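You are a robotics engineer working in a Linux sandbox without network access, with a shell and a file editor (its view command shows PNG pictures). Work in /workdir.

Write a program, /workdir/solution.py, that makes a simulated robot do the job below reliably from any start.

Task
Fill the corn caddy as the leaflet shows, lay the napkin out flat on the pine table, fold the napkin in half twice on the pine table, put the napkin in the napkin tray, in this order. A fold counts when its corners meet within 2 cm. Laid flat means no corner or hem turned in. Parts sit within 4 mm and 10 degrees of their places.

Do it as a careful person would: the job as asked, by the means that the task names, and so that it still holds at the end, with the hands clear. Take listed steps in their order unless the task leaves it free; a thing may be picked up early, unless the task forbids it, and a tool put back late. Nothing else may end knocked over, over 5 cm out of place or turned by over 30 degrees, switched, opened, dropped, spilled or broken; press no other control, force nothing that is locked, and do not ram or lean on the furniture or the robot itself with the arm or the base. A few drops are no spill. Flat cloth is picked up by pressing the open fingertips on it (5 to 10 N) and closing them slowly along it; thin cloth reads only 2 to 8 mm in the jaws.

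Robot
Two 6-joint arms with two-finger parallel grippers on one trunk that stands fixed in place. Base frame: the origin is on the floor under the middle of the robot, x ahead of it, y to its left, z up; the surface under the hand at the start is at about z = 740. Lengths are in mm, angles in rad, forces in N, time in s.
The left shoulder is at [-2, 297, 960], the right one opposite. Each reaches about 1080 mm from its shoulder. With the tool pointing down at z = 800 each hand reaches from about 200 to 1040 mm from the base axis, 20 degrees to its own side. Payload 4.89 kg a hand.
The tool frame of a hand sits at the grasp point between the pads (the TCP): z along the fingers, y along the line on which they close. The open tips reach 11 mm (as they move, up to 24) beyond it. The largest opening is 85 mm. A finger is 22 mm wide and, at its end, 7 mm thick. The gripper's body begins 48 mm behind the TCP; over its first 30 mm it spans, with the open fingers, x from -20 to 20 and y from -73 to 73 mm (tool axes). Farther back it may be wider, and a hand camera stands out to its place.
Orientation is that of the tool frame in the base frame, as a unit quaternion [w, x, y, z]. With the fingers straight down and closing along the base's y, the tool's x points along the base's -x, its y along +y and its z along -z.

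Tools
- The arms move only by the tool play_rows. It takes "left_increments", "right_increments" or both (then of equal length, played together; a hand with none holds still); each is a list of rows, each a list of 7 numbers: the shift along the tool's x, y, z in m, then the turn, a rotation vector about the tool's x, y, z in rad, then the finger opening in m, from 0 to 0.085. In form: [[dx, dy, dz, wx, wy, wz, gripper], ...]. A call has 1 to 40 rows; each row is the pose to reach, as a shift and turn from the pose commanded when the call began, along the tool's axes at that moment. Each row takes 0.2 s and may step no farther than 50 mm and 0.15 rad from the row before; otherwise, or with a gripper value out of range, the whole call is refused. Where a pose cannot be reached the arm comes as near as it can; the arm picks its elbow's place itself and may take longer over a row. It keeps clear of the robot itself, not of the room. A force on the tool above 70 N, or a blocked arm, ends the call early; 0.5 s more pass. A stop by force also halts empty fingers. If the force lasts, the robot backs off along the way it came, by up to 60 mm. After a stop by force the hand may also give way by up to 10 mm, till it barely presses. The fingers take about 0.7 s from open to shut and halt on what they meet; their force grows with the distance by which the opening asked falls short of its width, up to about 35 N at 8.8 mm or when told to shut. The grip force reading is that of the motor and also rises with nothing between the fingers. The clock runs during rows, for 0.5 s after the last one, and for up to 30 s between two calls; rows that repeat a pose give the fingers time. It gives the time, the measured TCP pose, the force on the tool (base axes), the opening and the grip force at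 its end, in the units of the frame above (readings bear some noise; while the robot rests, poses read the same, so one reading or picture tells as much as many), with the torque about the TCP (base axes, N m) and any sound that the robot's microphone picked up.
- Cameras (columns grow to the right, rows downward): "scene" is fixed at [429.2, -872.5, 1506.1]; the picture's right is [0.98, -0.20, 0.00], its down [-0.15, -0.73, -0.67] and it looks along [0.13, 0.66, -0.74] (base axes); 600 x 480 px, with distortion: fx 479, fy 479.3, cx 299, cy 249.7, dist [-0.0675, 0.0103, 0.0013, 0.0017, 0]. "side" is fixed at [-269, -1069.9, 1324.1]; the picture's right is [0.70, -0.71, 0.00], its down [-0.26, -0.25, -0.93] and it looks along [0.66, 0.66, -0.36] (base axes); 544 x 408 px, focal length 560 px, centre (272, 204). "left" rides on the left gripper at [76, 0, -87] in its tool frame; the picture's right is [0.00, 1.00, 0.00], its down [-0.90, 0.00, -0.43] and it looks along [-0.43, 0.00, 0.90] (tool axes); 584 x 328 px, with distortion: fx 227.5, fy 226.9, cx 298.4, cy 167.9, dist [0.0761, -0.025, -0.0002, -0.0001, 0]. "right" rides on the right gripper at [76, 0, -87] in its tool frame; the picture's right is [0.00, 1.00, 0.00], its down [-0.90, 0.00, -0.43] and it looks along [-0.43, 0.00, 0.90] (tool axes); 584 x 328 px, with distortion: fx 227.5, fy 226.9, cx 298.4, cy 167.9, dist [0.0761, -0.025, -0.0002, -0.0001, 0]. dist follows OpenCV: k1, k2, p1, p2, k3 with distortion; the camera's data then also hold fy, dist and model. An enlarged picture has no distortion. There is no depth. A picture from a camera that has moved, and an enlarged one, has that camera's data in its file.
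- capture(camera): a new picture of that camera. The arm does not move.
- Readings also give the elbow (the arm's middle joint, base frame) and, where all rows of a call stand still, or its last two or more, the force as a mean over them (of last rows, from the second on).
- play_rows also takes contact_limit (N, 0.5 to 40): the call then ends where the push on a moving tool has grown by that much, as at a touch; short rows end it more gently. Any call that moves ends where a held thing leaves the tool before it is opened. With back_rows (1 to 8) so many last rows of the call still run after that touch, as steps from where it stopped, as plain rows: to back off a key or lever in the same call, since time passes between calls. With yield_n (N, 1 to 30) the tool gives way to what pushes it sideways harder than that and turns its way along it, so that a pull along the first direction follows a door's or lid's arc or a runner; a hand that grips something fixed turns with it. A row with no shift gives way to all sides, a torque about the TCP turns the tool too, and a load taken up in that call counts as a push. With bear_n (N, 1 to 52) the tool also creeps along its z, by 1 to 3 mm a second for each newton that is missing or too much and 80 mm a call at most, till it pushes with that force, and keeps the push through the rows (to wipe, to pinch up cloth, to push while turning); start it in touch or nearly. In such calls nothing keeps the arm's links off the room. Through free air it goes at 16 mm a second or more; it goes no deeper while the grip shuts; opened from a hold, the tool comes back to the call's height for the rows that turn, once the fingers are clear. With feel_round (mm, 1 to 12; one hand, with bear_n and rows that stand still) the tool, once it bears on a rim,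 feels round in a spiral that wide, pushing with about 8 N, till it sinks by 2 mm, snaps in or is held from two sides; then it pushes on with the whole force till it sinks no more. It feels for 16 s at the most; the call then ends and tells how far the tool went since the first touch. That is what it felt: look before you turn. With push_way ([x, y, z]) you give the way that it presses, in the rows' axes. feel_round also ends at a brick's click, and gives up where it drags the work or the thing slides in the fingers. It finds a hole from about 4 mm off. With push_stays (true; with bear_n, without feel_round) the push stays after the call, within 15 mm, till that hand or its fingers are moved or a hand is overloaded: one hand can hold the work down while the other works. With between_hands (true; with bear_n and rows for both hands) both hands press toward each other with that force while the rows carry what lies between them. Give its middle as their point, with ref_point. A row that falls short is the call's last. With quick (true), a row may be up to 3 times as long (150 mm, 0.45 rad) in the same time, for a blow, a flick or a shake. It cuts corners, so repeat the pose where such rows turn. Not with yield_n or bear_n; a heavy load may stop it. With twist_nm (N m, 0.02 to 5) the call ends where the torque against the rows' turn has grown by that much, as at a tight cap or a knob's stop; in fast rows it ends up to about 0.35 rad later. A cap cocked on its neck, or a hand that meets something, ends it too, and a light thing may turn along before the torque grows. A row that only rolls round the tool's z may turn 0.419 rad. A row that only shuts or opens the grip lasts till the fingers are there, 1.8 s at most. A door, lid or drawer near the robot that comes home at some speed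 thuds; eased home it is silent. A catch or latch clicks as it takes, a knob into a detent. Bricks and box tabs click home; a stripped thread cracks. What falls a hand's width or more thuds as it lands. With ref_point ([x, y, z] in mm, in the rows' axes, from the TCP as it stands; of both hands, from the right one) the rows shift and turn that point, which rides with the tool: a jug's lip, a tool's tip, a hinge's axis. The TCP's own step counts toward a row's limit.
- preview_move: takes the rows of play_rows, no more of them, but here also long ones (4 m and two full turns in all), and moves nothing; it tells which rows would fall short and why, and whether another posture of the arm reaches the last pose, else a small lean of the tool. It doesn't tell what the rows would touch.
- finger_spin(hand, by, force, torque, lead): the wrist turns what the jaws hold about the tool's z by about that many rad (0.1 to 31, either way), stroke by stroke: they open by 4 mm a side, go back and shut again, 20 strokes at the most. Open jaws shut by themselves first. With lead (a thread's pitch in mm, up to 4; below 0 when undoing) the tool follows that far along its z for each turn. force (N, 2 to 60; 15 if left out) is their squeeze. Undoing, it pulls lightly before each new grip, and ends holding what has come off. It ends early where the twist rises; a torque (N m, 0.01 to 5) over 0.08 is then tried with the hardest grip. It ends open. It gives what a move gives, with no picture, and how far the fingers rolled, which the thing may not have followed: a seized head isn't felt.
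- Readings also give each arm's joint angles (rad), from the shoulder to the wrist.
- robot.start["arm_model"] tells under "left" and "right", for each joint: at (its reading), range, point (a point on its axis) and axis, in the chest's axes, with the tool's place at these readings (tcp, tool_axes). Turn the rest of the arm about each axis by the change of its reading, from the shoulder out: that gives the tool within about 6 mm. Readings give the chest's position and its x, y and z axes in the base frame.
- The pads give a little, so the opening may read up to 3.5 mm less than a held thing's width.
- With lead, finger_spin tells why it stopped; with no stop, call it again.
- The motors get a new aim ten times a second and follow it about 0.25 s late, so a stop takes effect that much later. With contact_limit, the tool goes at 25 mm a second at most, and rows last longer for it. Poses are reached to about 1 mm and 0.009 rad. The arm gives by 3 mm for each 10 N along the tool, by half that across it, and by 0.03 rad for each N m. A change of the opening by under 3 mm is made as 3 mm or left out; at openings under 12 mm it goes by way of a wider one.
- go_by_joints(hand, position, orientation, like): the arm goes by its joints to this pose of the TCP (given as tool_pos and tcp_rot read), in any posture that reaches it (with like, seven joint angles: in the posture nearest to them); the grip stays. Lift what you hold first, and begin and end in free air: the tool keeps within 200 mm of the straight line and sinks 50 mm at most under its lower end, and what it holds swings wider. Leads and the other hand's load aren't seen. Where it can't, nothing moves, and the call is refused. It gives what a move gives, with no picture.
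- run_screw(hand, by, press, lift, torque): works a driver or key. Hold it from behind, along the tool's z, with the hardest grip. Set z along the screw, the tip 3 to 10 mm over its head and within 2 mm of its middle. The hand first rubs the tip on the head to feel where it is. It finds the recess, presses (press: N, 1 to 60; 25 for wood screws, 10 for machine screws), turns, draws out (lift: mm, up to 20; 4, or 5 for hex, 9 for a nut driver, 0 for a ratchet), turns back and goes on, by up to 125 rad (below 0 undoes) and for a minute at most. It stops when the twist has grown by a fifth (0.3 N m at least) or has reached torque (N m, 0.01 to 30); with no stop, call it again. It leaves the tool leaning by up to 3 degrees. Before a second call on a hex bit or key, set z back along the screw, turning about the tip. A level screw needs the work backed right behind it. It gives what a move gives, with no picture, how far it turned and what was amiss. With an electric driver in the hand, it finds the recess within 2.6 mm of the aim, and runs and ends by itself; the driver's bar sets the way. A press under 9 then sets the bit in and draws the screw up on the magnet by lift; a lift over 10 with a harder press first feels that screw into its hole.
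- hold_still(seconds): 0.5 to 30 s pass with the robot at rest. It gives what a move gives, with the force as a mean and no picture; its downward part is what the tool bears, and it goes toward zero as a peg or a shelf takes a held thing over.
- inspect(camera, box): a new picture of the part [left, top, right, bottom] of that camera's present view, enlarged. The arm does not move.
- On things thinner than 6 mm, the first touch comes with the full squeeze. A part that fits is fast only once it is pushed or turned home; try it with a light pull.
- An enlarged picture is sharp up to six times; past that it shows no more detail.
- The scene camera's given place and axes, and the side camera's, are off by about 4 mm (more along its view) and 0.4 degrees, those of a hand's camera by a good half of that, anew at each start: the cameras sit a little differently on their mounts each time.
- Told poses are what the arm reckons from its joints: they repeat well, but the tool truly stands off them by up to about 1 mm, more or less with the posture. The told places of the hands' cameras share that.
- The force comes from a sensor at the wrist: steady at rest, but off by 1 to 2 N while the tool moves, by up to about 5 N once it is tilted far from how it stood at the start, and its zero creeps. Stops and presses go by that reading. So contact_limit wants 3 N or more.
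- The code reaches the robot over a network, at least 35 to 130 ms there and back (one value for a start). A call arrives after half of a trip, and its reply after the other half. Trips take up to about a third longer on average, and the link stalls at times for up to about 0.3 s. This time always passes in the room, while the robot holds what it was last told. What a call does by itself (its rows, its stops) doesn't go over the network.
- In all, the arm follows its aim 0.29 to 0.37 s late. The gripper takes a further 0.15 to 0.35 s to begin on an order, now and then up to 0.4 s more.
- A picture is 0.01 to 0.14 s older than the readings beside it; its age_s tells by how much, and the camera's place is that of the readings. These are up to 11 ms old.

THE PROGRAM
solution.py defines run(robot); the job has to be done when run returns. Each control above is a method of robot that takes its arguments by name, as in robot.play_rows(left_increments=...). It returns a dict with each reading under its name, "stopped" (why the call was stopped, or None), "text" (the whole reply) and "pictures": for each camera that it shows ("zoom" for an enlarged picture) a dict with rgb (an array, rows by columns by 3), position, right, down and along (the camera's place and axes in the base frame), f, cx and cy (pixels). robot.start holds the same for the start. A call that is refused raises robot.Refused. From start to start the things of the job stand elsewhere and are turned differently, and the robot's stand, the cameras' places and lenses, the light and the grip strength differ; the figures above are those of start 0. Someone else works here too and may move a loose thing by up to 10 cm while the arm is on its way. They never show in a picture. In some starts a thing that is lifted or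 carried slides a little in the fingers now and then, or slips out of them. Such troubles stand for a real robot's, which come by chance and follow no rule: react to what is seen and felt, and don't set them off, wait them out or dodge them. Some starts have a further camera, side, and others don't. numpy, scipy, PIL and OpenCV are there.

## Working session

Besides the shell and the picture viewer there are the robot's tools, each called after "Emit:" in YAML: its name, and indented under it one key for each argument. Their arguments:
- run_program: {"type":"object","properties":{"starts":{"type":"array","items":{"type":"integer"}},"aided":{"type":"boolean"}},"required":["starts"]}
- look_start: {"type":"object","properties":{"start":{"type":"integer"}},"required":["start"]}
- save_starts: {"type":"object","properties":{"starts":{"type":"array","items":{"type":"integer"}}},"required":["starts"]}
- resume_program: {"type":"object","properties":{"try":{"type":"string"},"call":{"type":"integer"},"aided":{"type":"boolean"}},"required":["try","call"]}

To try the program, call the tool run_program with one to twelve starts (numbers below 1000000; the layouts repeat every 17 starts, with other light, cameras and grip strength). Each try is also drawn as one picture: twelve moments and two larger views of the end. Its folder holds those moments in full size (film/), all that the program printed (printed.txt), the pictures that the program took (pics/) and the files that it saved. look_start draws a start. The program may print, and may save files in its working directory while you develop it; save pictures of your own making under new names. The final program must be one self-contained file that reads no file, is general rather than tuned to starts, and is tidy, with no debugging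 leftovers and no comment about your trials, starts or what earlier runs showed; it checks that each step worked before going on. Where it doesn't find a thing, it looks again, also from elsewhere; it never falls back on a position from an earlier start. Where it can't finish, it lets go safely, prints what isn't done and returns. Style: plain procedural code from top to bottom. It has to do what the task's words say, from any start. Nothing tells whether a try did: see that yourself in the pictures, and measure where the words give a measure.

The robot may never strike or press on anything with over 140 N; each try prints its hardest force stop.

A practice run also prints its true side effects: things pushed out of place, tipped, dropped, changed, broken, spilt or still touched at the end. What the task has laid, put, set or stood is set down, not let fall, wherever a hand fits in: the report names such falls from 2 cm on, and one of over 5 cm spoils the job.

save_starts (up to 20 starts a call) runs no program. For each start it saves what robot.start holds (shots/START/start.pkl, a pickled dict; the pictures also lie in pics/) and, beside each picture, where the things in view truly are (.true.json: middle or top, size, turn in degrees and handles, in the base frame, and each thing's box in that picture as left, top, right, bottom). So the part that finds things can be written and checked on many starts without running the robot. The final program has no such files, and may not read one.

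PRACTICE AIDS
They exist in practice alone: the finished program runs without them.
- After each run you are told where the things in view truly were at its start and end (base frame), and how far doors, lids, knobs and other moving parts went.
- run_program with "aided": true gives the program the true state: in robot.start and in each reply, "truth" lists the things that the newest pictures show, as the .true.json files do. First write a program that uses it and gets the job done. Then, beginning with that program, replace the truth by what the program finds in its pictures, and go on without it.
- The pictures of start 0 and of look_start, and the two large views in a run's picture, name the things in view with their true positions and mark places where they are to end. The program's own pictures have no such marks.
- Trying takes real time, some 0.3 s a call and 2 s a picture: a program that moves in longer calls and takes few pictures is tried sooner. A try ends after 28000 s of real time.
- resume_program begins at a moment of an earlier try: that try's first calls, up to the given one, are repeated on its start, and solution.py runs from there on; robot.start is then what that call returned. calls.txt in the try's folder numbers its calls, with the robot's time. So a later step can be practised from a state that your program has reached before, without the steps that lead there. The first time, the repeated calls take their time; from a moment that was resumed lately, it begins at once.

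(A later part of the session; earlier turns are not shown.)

```bash
cd /workdir && ls -la . src dev && wc -l src/*.py && cat build.sh
```

```text
.:
total 60
drwxr-xr-x  9 agent agent  4096 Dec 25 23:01 .
drwxr-xr-x 22 root  root   4096 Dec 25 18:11 ..
-rwxr-xr-x  1 agent agent   188 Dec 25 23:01 build.sh
drwxr-xr-x  2 agent agent  4096 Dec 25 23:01 dev
drwxr-xr-x  2 agent agent  4096 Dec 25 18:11 pics
drwxr-xr-x 88 agent agent  4096 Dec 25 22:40 runs
drwxr-xr-x 39 agent agent  4096 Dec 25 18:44 shots
-rw-r--r--  1 agent agent 12051 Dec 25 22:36 solution.py
drwxr-xr-x  2 agent agent  4096 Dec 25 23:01 src
drwxr-xr-x  3 agent agent  4096 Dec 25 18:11 start0
drwxr-xr-x  2 agent agent  4096 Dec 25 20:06 v

dev:
total 6384
drwxr-xr-x 2 agent agent    4096 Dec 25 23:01 .
drwxr-xr-x 9 agent agent    4096 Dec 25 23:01 ..
-rw-r--r-- 1 agent agent    4306 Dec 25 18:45 base0.py
-rw-r--r-- 1 agent agent    2944 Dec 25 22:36 c1.py
-rw-r--r-- 1 agent agent     406 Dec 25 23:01 c2.py
-rw-r--r-- 1 agent agent    1195 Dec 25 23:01 caddytools.py
-rw-r--r-- 1 agent agent    1911 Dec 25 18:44 cam.py
-rw-r--r-- 1 agent agent    8729 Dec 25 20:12 cloth.py
-rw-r--r-- 1 agent agent 6308848 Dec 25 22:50 col.npy
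-rw-r--r-- 1 agent agent    1735 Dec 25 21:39 devtools.py
-rw-r--r-- 1 agent agent    1419 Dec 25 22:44 dv.py
-rw-r--r-- 1 agent agent     851 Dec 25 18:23 e1.py
-rw-r--r-- 1 agent agent    2223 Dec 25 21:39 e10.py
-rw-r--r-- 1 agent agent    1703 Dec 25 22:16 e11.py
-rw-r--r-- 1 agent agent     743 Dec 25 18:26 e2.py
-rw-r--r-- 1 agent agent    4602 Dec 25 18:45 e3.py
-rw-r--r-- 1 agent agent    1002 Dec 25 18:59 e4.py
-rw-r--r-- 1 agent agent    5277 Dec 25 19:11 e5.py
-rw-r--r-- 1 agent agent    9723 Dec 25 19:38 e6.py
-rw-r--r-- 1 agent agent   10160 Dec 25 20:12 e7.py
-rw-r--r-- 1 agent agent    1936 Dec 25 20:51 e8.py
-rw-r--r-- 1 agent agent    2809 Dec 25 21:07 e9.py
-rw-r--r-- 1 agent agent   41695 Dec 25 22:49 fit021.pkl
-rw-r--r-- 1 agent agent    2203 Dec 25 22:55 fitdev.py
-rw-r--r-- 1 agent agent     987 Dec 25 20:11 flatview.py
-rw-r--r-- 1 agent agent    1477 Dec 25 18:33 kin.py
-rw-r--r-- 1 agent agent     222 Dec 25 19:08 last.sh
-rw-r--r-- 1 agent agent     418 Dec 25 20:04 logs.sh
-rw-r--r-- 1 agent agent     627 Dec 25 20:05 maps.py
-rw-r--r-- 1 agent agent     880 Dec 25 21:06 mm.py
-rw-r--r-- 1 agent agent     894 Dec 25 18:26 mont.py
-rw-r--r-- 1 agent agent    8604 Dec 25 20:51 nap0.py
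-rw-r--r-- 1 agent agent    1103 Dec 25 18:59 prim.py
-rw-r--r-- 1 agent agent    1412 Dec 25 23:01 t.py
-rw-r--r-- 1 agent agent     325 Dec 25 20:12 t2.py

src:
total 92
drwxr-xr-x 2 agent agent  4096 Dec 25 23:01 .
drwxr-xr-x 9 agent agent  4096 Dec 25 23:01 ..
-rw-r--r-- 1 agent agent  7396 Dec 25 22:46 10_base.py
-rw-r--r-- 1 agent agent 11809 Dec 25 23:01 20_shapes.py
-rw-r--r-- 1 agent agent  9427 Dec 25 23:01 30_finding.py
-rw-r--r-- 1 agent agent  8788 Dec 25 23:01 35_survey.py
-rw-r--r-- 1 agent agent 13908 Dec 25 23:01 40_caddy.py
-rw-r--r-- 1 agent agent  8080 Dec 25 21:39 50_cloth.py
-rw-r--r-- 1 agent agent 13102 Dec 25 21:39 60_napkin.py
  204 src/10_base.py
  217 src/20_shapes.py
  183 src/30_finding.py
  177 src/35_survey.py
  307 src/40_caddy.py
  152 src/50_cloth.py
  279 src/60_napkin.py
 1519 total
#!/bin/bash
# build.sh files... -> solution.py (dev build)
cd /workdir; cat "$@" | grep -v '^ *#real ' > solution.py; python3 -c "import ast;ast.parse(open('solution.py').read())" && date
```

```bash
cd /workdir && cat src/10_base.py src/20_shapes.py
```

```text
"""Fills the corn caddy, then spreads the napkin, folds it twice and lays it in its tray.

Lengths are in mm and angles in degrees, in the base frame.
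"""
import re
import time  #dev

import cv2
import numpy as np
from scipy import ndimage, optimize
from scipy.spatial.transform import Rotation

TABLE = 740.0                       # height of the table top
TIP = 24.0                          # shut fingertips reach this far beyond the TCP
HANDS = ('left', 'right')
ARM_AXIS = {'left': np.array([60.0, 420.0]), 'right': np.array([60.0, -420.0])}
UP = np.array([0.0, 0.0, 1.0])

state = {}                          # the robot, its newest readings and what has been found


# ---------------------------------------------------------------- geometry

def unit(v):
    return np.asarray(v, float) / (np.linalg.norm(v, axis=-1, keepdims=True) + 1e-12)


def dist(a, b):
    return np.linalg.norm(np.subtract(a, b), axis=-1)


def heading(v):
    return np.degrees(np.arctan2(v[1], v[0]))


def towards(angle):
    return np.array([np.cos(np.radians(angle)), np.sin(np.radians(angle))])


def left_of(u):
    return np.stack([-u[..., 1], u[..., 0]], -1)


def wrap(angle, period=360):
    return (angle + period / 2) % period - period / 2


def at_height(p, z):
    return np.array([p[0], p[1], z], float)


def turned(axis, angle):
    return Rotation.from_rotvec(unit(axis) * np.radians(angle)).as_matrix()


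def down(yaw, tilt=0):
    """The tool pointing down with its camera on the side opposite `yaw`; `tilt` swings the fingers towards `yaw`."""
    return turned(UP, yaw) @ np.diag([-1.0, 1.0, -1.0]) @ turned([0, 1, 0], -tilt)


# ---------------------------------------------------------------- moving

def act(name, **args):
    reply = getattr(state['robot'], name)(**args)
    if 'left_tool_pos' in reply:
        state['now'] = reply
    if 'truth' in reply: state['truth'] = reply['truth']  #dev
    if reply.get('stopped'): log('stopped', name, reply['stopped'][:90])  #dev
    return reply


def pose(hand):
    w, x, y, z = state['now'][hand + '_tcp_rot']
    return np.array(state['now'][hand + '_tool_pos'], float), Rotation.from_quat([x, y, z, w]).as_matrix()


def width(hand):
    return state['now'][hand + '_width']


def track_of(legs, step, turn):
    """Cuts legs into rows. A leg maps a hand to (place, axes, opening), None for unchanged; 'rows' is its least length."""
    hands = [h for h in HANDS if any(h in leg for leg in legs)]
    last = {h: (*pose(h), state['opening'][h]) for h in hands}
    track = []
    for leg in legs:
        goal, spin, rows = {}, {}, leg.get('rows', 1)
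        for h in hands:
            asked = (*leg.get(h, ()), None, None, None)
            goal[h] = [old if new is None else np.array(new, float) for old, new in zip(last[h], asked)]
            spin[h] = Rotation.from_matrix(last[h][1].T @ goal[h][1]).as_rotvec()
            rows = max(rows, int(np.ceil(max(dist(goal[h][0], last[h][0]) / step, np.linalg.norm(spin[h]) / turn))))
        for f in np.arange(1, rows + 1) / rows:
            track.append({h: (last[h][0] + (goal[h][0] - last[h][0]) * f,
                              last[h][1] @ Rotation.from_rotvec(spin[h] * f).as_matrix(),
                              last[h][2] + (goal[h][2] - last[h][2]) * f) for h in hands})
        last = goal
    return track


def increments(track):
    rows = {}
    for h in track[0]:
        p, R = pose(h)
        rows[h + '_increments'] = [[*(R.T @ (row[h][0] - p) / 1000).tolist(),
                                    *Rotation.from_matrix(R.T @ row[h][1]).as_rotvec().tolist(),
                                    float(np.clip(row[h][2], 0, 85)) / 1000] for row in track]
    return rows


def glide(legs, step=45, turn=0.135, carrying=False, **options):
    """Plays the legs and tells whether they ran to their end. Only a hand that is carrying stops for a lost hold."""
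    track = track_of(legs, step, turn)
    while track:
        far = any(dist(track[0][h][0], pose(h)[0]) > 1.08 * step or
                  Rotation.from_matrix(pose(h)[1].T @ track[0][h][1]).magnitude() > 1.08 * turn for h in track[0])
        if far:
            track = track_of([track[0]], step, turn) + track[1:]
        part = track[:40]
        stopped = act('play_rows', **increments(part), **options)['stopped']
        row = re.search(r'row (\d+)', stopped or '')
        done = min(int(row.group(1)), len(part)) if row else len(part)
        for h, (_, _, opening) in part[done - 1].items():
            state['opening'][h] = float(opening)
        if stopped and (carrying or 'left the tool' not in stopped):
            return False
        track = track[done - bool(stopped and done > 1):]
    return True


def hurry(legs, **options):
    return glide(legs, step=100, turn=0.3, quick=True, **options)


# ---------------------------------------------------------------- pictures

def capture(camera):
    return act('capture', camera=camera)['pictures'][camera]


def enlarge(camera, box):
    return act('inspect', camera=camera, box=[int(round(b)) for b in box])['pictures']['zoom']


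def lens(pic):
    K = np.array([[pic['f'], 0, pic['cx']], [0, pic.get('fy', pic['f']), pic['cy']], [0, 0, 1.0]])
    return K, np.array(pic.get('dist', [0.0] * 5), float), np.array([pic['right'], pic['down'], pic['along']], float)


def project(pic, points):
    K, d, axes = lens(pic)
    c = (np.asarray(points, float) - pic['position']) @ axes.T
    z = np.maximum(c[..., 2], 1e-3)
    x, y = c[..., 0] / z, c[..., 1] / z
    r2 = np.minimum(x * x + y * y, 3.0)
    k = 1 + d[0] * r2 + d[1] * r2 * r2
    u = x * k + 2 * d[2] * x * y + d[3] * (r2 + 2 * x * x)
    v = y * k + d[2] * (r2 + 2 * y * y) + 2 * d[3] * x * y
    return np.stack([K[0, 0] * u + K[0, 2], K[1, 1] * v + K[1, 2]], -1)


def rays(pic, pixels):
    K, d, axes = lens(pic)
    n = cv2.undistortPoints(np.asarray(pixels, float).reshape(-1, 1, 2), K, d).reshape(-1, 2)
    v = np.c_[n, np.ones(len(n))] @ axes
    return v / np.linalg.norm(v, axis=1, keepdims=True)


def on_plane(pic, pixels, z):
    v = rays(pic, pixels)
    return pic['position'] + v * ((z - pic['position'][2]) / v[:, 2])[:, None]


def top_map(pic, centre, half=300, z=TABLE + 2):
    """The picture redrawn from straight above at 1 mm a pixel, where it has data, and the place of its first pixel."""
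    g = np.arange(-half, half, dtype=float)
    X, Y = np.meshgrid(centre[0] + g, centre[1] + g)
    px = project(pic, np.dstack([X, Y, np.full_like(X, z)])).astype(np.float32)
    h, w = pic['rgb'].shape[:2]
    seen = (px[..., 0] > 0) & (px[..., 0] < w - 1) & (px[..., 1] > 0) & (px[..., 1] < h - 1)
    return cv2.remap(pic['rgb'], px[..., 0], px[..., 1], cv2.INTER_LINEAR), seen, np.array(centre[:2], float) - half


def disc(r):
    return cv2.getStructuringElement(cv2.MORPH_ELLIPSE, (2 * r + 1, 2 * r + 1))


def smooth(img, sigma):
    return cv2.GaussianBlur(np.float32(img), (0, 0), sigma)


def grow(mask, r):
    return cv2.distanceTransform(np.uint8(~(mask > 0)), cv2.DIST_L2, 5) <= r


def local_mean(img, where, sigma):
    if not where.any():
        return np.zeros_like(img)
    return (smooth(img * where, sigma) + 1e-3 * img[where].mean()) / (smooth(where, sigma) + 1e-3)


def sample(img, points):
    p = np.round(points).astype(int)
    return img[np.clip(p[..., 1], 0, img.shape[0] - 1), np.clip(p[..., 0], 0, img.shape[1] - 1)]


# ---------------------------------------------------------------- the shapes of the things

SHADES = ('yellow', 'red', 'purple', 'white', 'steel', 'green', 'brown', 'wood')


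def lathe(profile, at=(0, 0), sides=40):
    """A turned piece. The profile runs up its outside as (radius, height, shade from there on, whether a line shows there)."""
    fine = []
    for (r0, h0, shade, line), (r1, h1, _, _) in zip(profile, profile[1:]):
        n = int(np.hypot(r1 - r0, h1 - h0) / 3.5) + 1
        fine += [(r0 + (r1 - r0) * k / n, h0 + (h1 - h0) * k / n, SHADES.index(shade), line and k == 0) for k in range(n)]
    r, h, shade, line = np.array(fine + [(*profile[-1][:2], 0, 0)], float).T[:, :, None]
    angle = np.arange(sides) * 2 * np.pi / sides

    def around(radial, up, turn):
        return np.dstack([radial * np.cos(angle + turn), radial * np.sin(angle + turn), up + 0 * radial * angle])
    corner, step = around(r, h, -np.pi / sides) + (*at, 0), 2 * np.pi / sides
    normal = unit(around(np.diff(h, axis=0), -np.diff(r, axis=0), 0))
    middle = around((r[1:] + r[:-1]) / 2, (h[1:] + h[:-1]) / 2, 0) + (*at, 0)
    area = np.hypot(np.diff(r, axis=0), np.diff(h, axis=0)) * (r[1:] + r[:-1]) / 2 * step + 0 * angle
    skin = np.dstack([middle, normal, area, shade[:-1] + 0 * angle])
    rounds = np.dstack([around(r, h, 0)[1:-1] + (*at, 0), around(r * step, 0, np.pi / 2)[1:-1], normal[:-1], normal[1:],
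                        line[1:-1] + 0 * angle])
    lengthwise = np.dstack([(corner[1:] + corner[:-1]) / 2, np.diff(corner, axis=0), np.roll(normal, 1, 1), normal, 0 * area])
    section = cv2.fillPoly(np.zeros((300, 140), np.uint8), [np.int32(np.c_[r, h] * 4 + 8)], 1)
    section[:, :10] = section[:, 10:11]
    return {'skin': skin.reshape(-1, 8), 'edges': np.vstack([rounds.reshape(-1, 13), lengthwise.reshape(-1, 13)]),
            'at': at, 'section': cv2.erode(section, disc(2))}


def slab(length, breadth, height, shade):
    """A flat board with its length along x."""
    X, Y = np.meshgrid(np.linspace(-0.5, 0.5, 47) * length, np.linspace(-0.5, 0.5, 30) * breadth)
    skin = [(x, y, height, 0, 0, 1, length * breadth / X.size, SHADES.index(shade)) for x, y in zip(X.flat, Y.flat)]
    edges = []
    for out in np.array([(1, 0, 0), (0, 1, 0), (-1, 0, 0), (0, -1, 0)]):
        along = np.cross(UP, out) * (length, breadth, 0)
        for f in np.linspace(-0.47, 0.47, 20):
            p = out * (length, breadth, 0) / 2 + f * along
            edges += [(*(p + height * UP), *unit(along) * 2, *out, *UP, 0), (*p, *unit(along) * 2, *out, *-UP, 0)]
    return {'skin': np.array(skin), 'edges': np.array(edges), 'half': np.array([length, breadth, 2 * height]) / 2}


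def shape_of(*pieces):
    skin = np.vstack([p['skin'] for p in pieces])
    centre = (skin[:, :3].min(0) + skin[:, :3].max(0)) / 2
    evenly = np.searchsorted(np.cumsum(skin[:, 6]), (np.arange(240) + 0.5) * skin[:, 6].sum() / 240)
    return {'pieces': pieces, 'skin': skin, 'spots': skin[evenly], 'edges': np.vstack([p['edges'] for p in pieces]),
            'middle': centre, 'reach': dist(skin[:, :3], centre).max()}


def shaker(shade):
    return shape_of(lathe([(0, 0, shade, 0), (15.5, 0, shade, 0), (17, 1.5, shade, 0), (17, 51, 'steel', 1), (17, 59, 'steel', 0),
                           (12.7, 64.7, 'steel', 1), (0, 64.7, '', 0)]))


def ring(at, bore, height, shade):
    return lathe([(bore + 5.5, 5, shade, 1), (bore + 5.5, height, shade, 1), (bore + 0.5, height, shade, 0),
                  (bore, height - 0.5, shade, 1), (bore, 5, '', 0)], at)


def post(at, foot, height, shade):
    return lathe([(11, foot, shade, 1), (11, height, shade, 1), (4.7, height, shade, 0), (2.4, height - 1.6, shade, 1),
                  (2.4, foot, '', 0)], at, 24)


# Where the foot of each part belongs on the caddy, in the leaflet's order, and the height of the rim that it passes.
SEATS = [('salt', (-70, 30, 6), 22), ('chili', (0, 30, 6), 22), ('lavender', (70, 30, 6), 22), ('cup', (0, -34, 6), 19),
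         ('lid', (0, -34, 41), 46), ('holder', (-70, -34, 10), 32), ('holder', (70, -34, 10), 32)]
SHAPES = {
    'salt': shaker('white'), 'chili': shaker('red'), 'lavender': shaker('purple'),
    'cup': shape_of(lathe([(0, 0, 'yellow', 0), (23, 0, 'yellow', 0), (25, 2.5, 'yellow', 0), (25, 39.7, 'yellow', 0),
                           (22.2, 39.7, 'white', 1), (22.2, 3, 'white', 0), (0, 3, '', 0)])),
    'lid': shape_of(lathe([(0, 0, 'white', 0), (21, 0, 'white', 0), (21, 5, 'white', 0), (25, 5, 'white', 0), (25, 8.3, 'white', 0),
                           (7.4, 12, 'yellow', 1), (7.4, 22.7, 'yellow', 0), (6, 24.5, 'yellow', 0), (0, 24.5, '', 0)])),
    'holder': shape_of(lathe([(0, 0, 'steel', 0), (1.5, 5, 'steel', 0), (1.5, 22, 'yellow', 0), (8, 22, 'yellow', 1),
                              (8.5, 24, 'yellow', 0), (8.5, 49, 'yellow', 0), (6.8, 61, 'yellow', 0), (2.5, 67, 'yellow', 0),
                              (0, 67, '', 0)])),
    'caddy': shape_of(slab(200, 140, 5, 'green'), ring((-70, 30), 17.7, 21.4, 'white'), ring((0, 30), 17.7, 21.4, 'red'),
                      ring((70, 30), 17.7, 21.4, 'purple'), ring((0, -34), 25.7, 18, 'yellow'),
                      post((-70, -34), 5, 31.5, 'wood'), post((70, -34), 5, 31.5, 'wood')),
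    'board': shape_of(slab(230, 145, 11.5, 'brown'), post((-95, -36), 11.5, 37, 'brown'), post((95, -36), 11.5, 37, 'brown'))}


def thing(kind, place, axes):
    return {'kind': kind, 'p': np.array(place, float), 'R': np.array(axes, float)}


def placed(item, points):
    return np.asarray(points, float) @ item['R'].T + item['p']


def middle(item):
    return placed(item, SHAPES[item['kind']]['middle'])


def inside(item, points):
    q = (points - item['p']) @ item['R']
    hit = np.zeros(q.shape[:-1], bool)
    for piece in SHAPES[item['kind']]['pieces']:
        if 'half' in piece:
            hit |= (np.abs(q) < piece['half'] - 0.5).all(-1)
        else:
            hit |= sample(piece['section'], np.stack([dist(q[..., :2], piece['at']), q[..., 2]], -1) * 4 + 8) > 0
    return hit


def hidden(points, eye, items):
    """Which of the points lie behind one of the things, seen from `eye`."""
    hit = np.zeros(len(points), bool)
    sight = unit(eye - points)
    for item in items:
        ahead = ((middle(item) - points) * sight).sum(1)
        near = dist(points + ahead[:, None] * sight, middle(item)) < SHAPES[item['kind']]['reach']
        steps = np.clip(ahead[near] - SHAPES[item['kind']]['reach'], 0, None)[:, None] + np.geomspace(1.5, 90, 26)
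        hit[near] |= inside(item, points[near, None] + sight[near, None] * steps[..., None]).any(1)
    return hit


def reach_of_tips(opening):
    return np.sqrt(57 ** 2 - (opening / 2 - 6.5) ** 2) - 32.4


def hand_boxes(opening):
    """The hand as boxes in its tool frame, each as its lowest and highest corner; the fingers' come first."""
    y, z = opening / 2, reach_of_tips(opening)
    finger = np.array([[(-11, y, z - 38), (11, y + 7, z)], [(-8, y + 7, z - 42), (8, y + 13.5, z - 6)],
                       [(-14, y, z - 60), (14, y + 32, z - 40)], [(-19, 8, -95), (19, max(y + 32, 67), z - 60)]])
    body = [[(-20, -42, -90), (20, 42, -47)], [(-54, -18, -123), (-32, 18, -80)], [(38, -22, -117), (99, 22, -79)],
            [(-38, -38, -200), (38, 38, -85)], [(-55, -55, -290), (55, 55, -200)]]
    return np.vstack([finger, np.sort(finger * (1, -1, 1), axis=1), body])


def behind_fingers(pic, points):
    p, R = pic['tool']
    eye = (pic['position'] - p) @ R
    boxes = hand_boxes(pic['opening'])[:8] + [[-1.0], [1.0]]
    t = (boxes - eye) / ((points - p) @ R - eye + 1e-9)[:, None, None]
    enter, leave = t.min(2).max(2), t.max(2).min(2)
    return ((enter < leave) & (enter < 1) & (leave > 0)).any(1)


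# ---------------------------------------------------------------- fitting shapes to the edges in pictures

def in_view(pic, points):
    px = project(pic, points)
    return ((px > 1) & (px < np.array(pic['rgb'].shape[1::-1]) - 2)).all(-1) & ~behind_fingers(pic, points)


def colours_at(image, px):
    px = np.float32(px).reshape(len(px), -1, 2)
    return cv2.remap(image, px[..., 0], px[..., 1], cv2.INTER_LINEAR, borderMode=cv2.BORDER_REPLICATE)


def edges_near(item, pic, reach, others):
    """The points of the thing's visible lines, the way across each, and the edges that the picture shows that way."""
    edges, eye = SHAPES[item['kind']]['edges'], pic['position']
    to_eye = (eye - item['p']) @ item['R'] - edges[:, :3]
    one, two = (edges[:, 6:9] * to_eye).sum(1) > 0, (edges[:, 9:12] * to_eye).sum(1) > 0
    pick = np.flatnonzero((one != two) | (one & (edges[:, 12] > 0)))
    pick = pick[in_view(pic, placed(item, edges[pick, :3]))]
    pick = pick[~hidden(placed(item, edges[pick, :3]), eye, [item, *others])]
    if len(pick) == 0:
        return None
    X, along = placed(item, edges[pick, :3]), edges[pick, 3:6] @ item['R'].T
    across = np.cross(along, unit(X - eye))
    weight, across = np.linalg.norm(across, axis=1), unit(across)
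    grain = max(0.15, 0.5 * dist(X.mean(0), eye) / pic['f'])
    d = np.arange(-int(reach / grain) - 4, int(reach / grain) + 5) * grain
    line = X[:, None] + d[:, None] * across[:, None]
    seen = sum(colours_at(pic['tones'], project(pic, line + f * along[:, None])) for f in (-0.33, 0, 0.33)) / 3
    fine, wide = (np.linalg.norm(ndimage.gaussian_filter1d(seen, s, axis=1, order=1, mode='nearest'), axis=2) for s in (1.5, 6))
    a, b, c = fine[:, :-2], fine[:, 1:-1], fine[:, 2:]
    peak = np.clip(b - 0.8 * wide[:, 1:-1], 0, None) * (b >= a) * (b > c)
    return {'X': X, 'across': across, 'weight': weight, 'pick': pick, 'grain': grain,
            'offset': d[1:-1] + grain * np.clip((c - a) / (2 * (2 * b - a - c) + 1e-9), -0.5, 0.5),
            'strength': peak ** 2 / (peak ** 2 + 0.012 ** 2) * np.sqrt(peak / (peak.max(1, keepdims=True) + 1e-9))}


def match_edges(found, slopes, stiffness, pull, reach):
    """The change of the unknowns that lays the lines best on the edges found, and the share of the lines that then lie on one."""
    x = np.zeros(len(stiffness))
    for blur in np.geomspace(reach / 1.5, 0.35, 14):
        A, b, met = np.diag(stiffness), stiffness * pull, 0
        for f, J in zip(found, slopes):
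            w = f['strength'] * np.exp(-0.5 * ((f['offset'] - (J @ x)[:, None]) / max(blur, 1.5 * f['grain'])) ** 2)
            trust = f['weight'] / (w.sum(1) + 0.15) * 0.003 / f['grain'] ** 2 / blur
            A, b = A + J.T @ (J * (trust * w.sum(1))[:, None]), b + J.T @ (trust * (w * f['offset']).sum(1))
            met += f['weight'] @ w.max(1)
        x = np.linalg.solve(A, b)
    return x, met / sum(f['weight'].sum() for f in found)


def lever(f, centre, axes):
    """How far each line moves across itself for a shift along the axes and a turn round them about `centre`."""
    return np.c_[f['across'] @ axes, np.cross(f['X'] - centre, f['across']) @ axes]


def nudged(item, x, centre, axes):
    turn = Rotation.from_rotvec(axes @ x[3:6]).as_matrix()
    return {**item, 'p': centre + turn @ (item['p'] - centre) + axes @ x[:3], 'R': turn @ item['R']}


def fit(item, pics, play, reaches=(5, 2), others=(), axes=np.eye(3)):
    """Fits a thing to the pictures. `play` is how far it may be off along the axes (mm) and round them (degrees)."""
    stiffness = 1 / np.r_[play[:3], np.radians(play[3:])] ** 2
    total, met = np.zeros(6), 0
    for reach in reaches:
        found = [f for f in (edges_near(item, pic, reach, others) for pic in pics) if f]
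        if not found:
            break
        centre = middle(item)
        x, met = match_edges(found, [lever(f, centre, axes) for f in found], stiffness, -total, reach)
        item, total = nudged(item, x, centre, axes), total + x
    return {**item, 'met': met}
```

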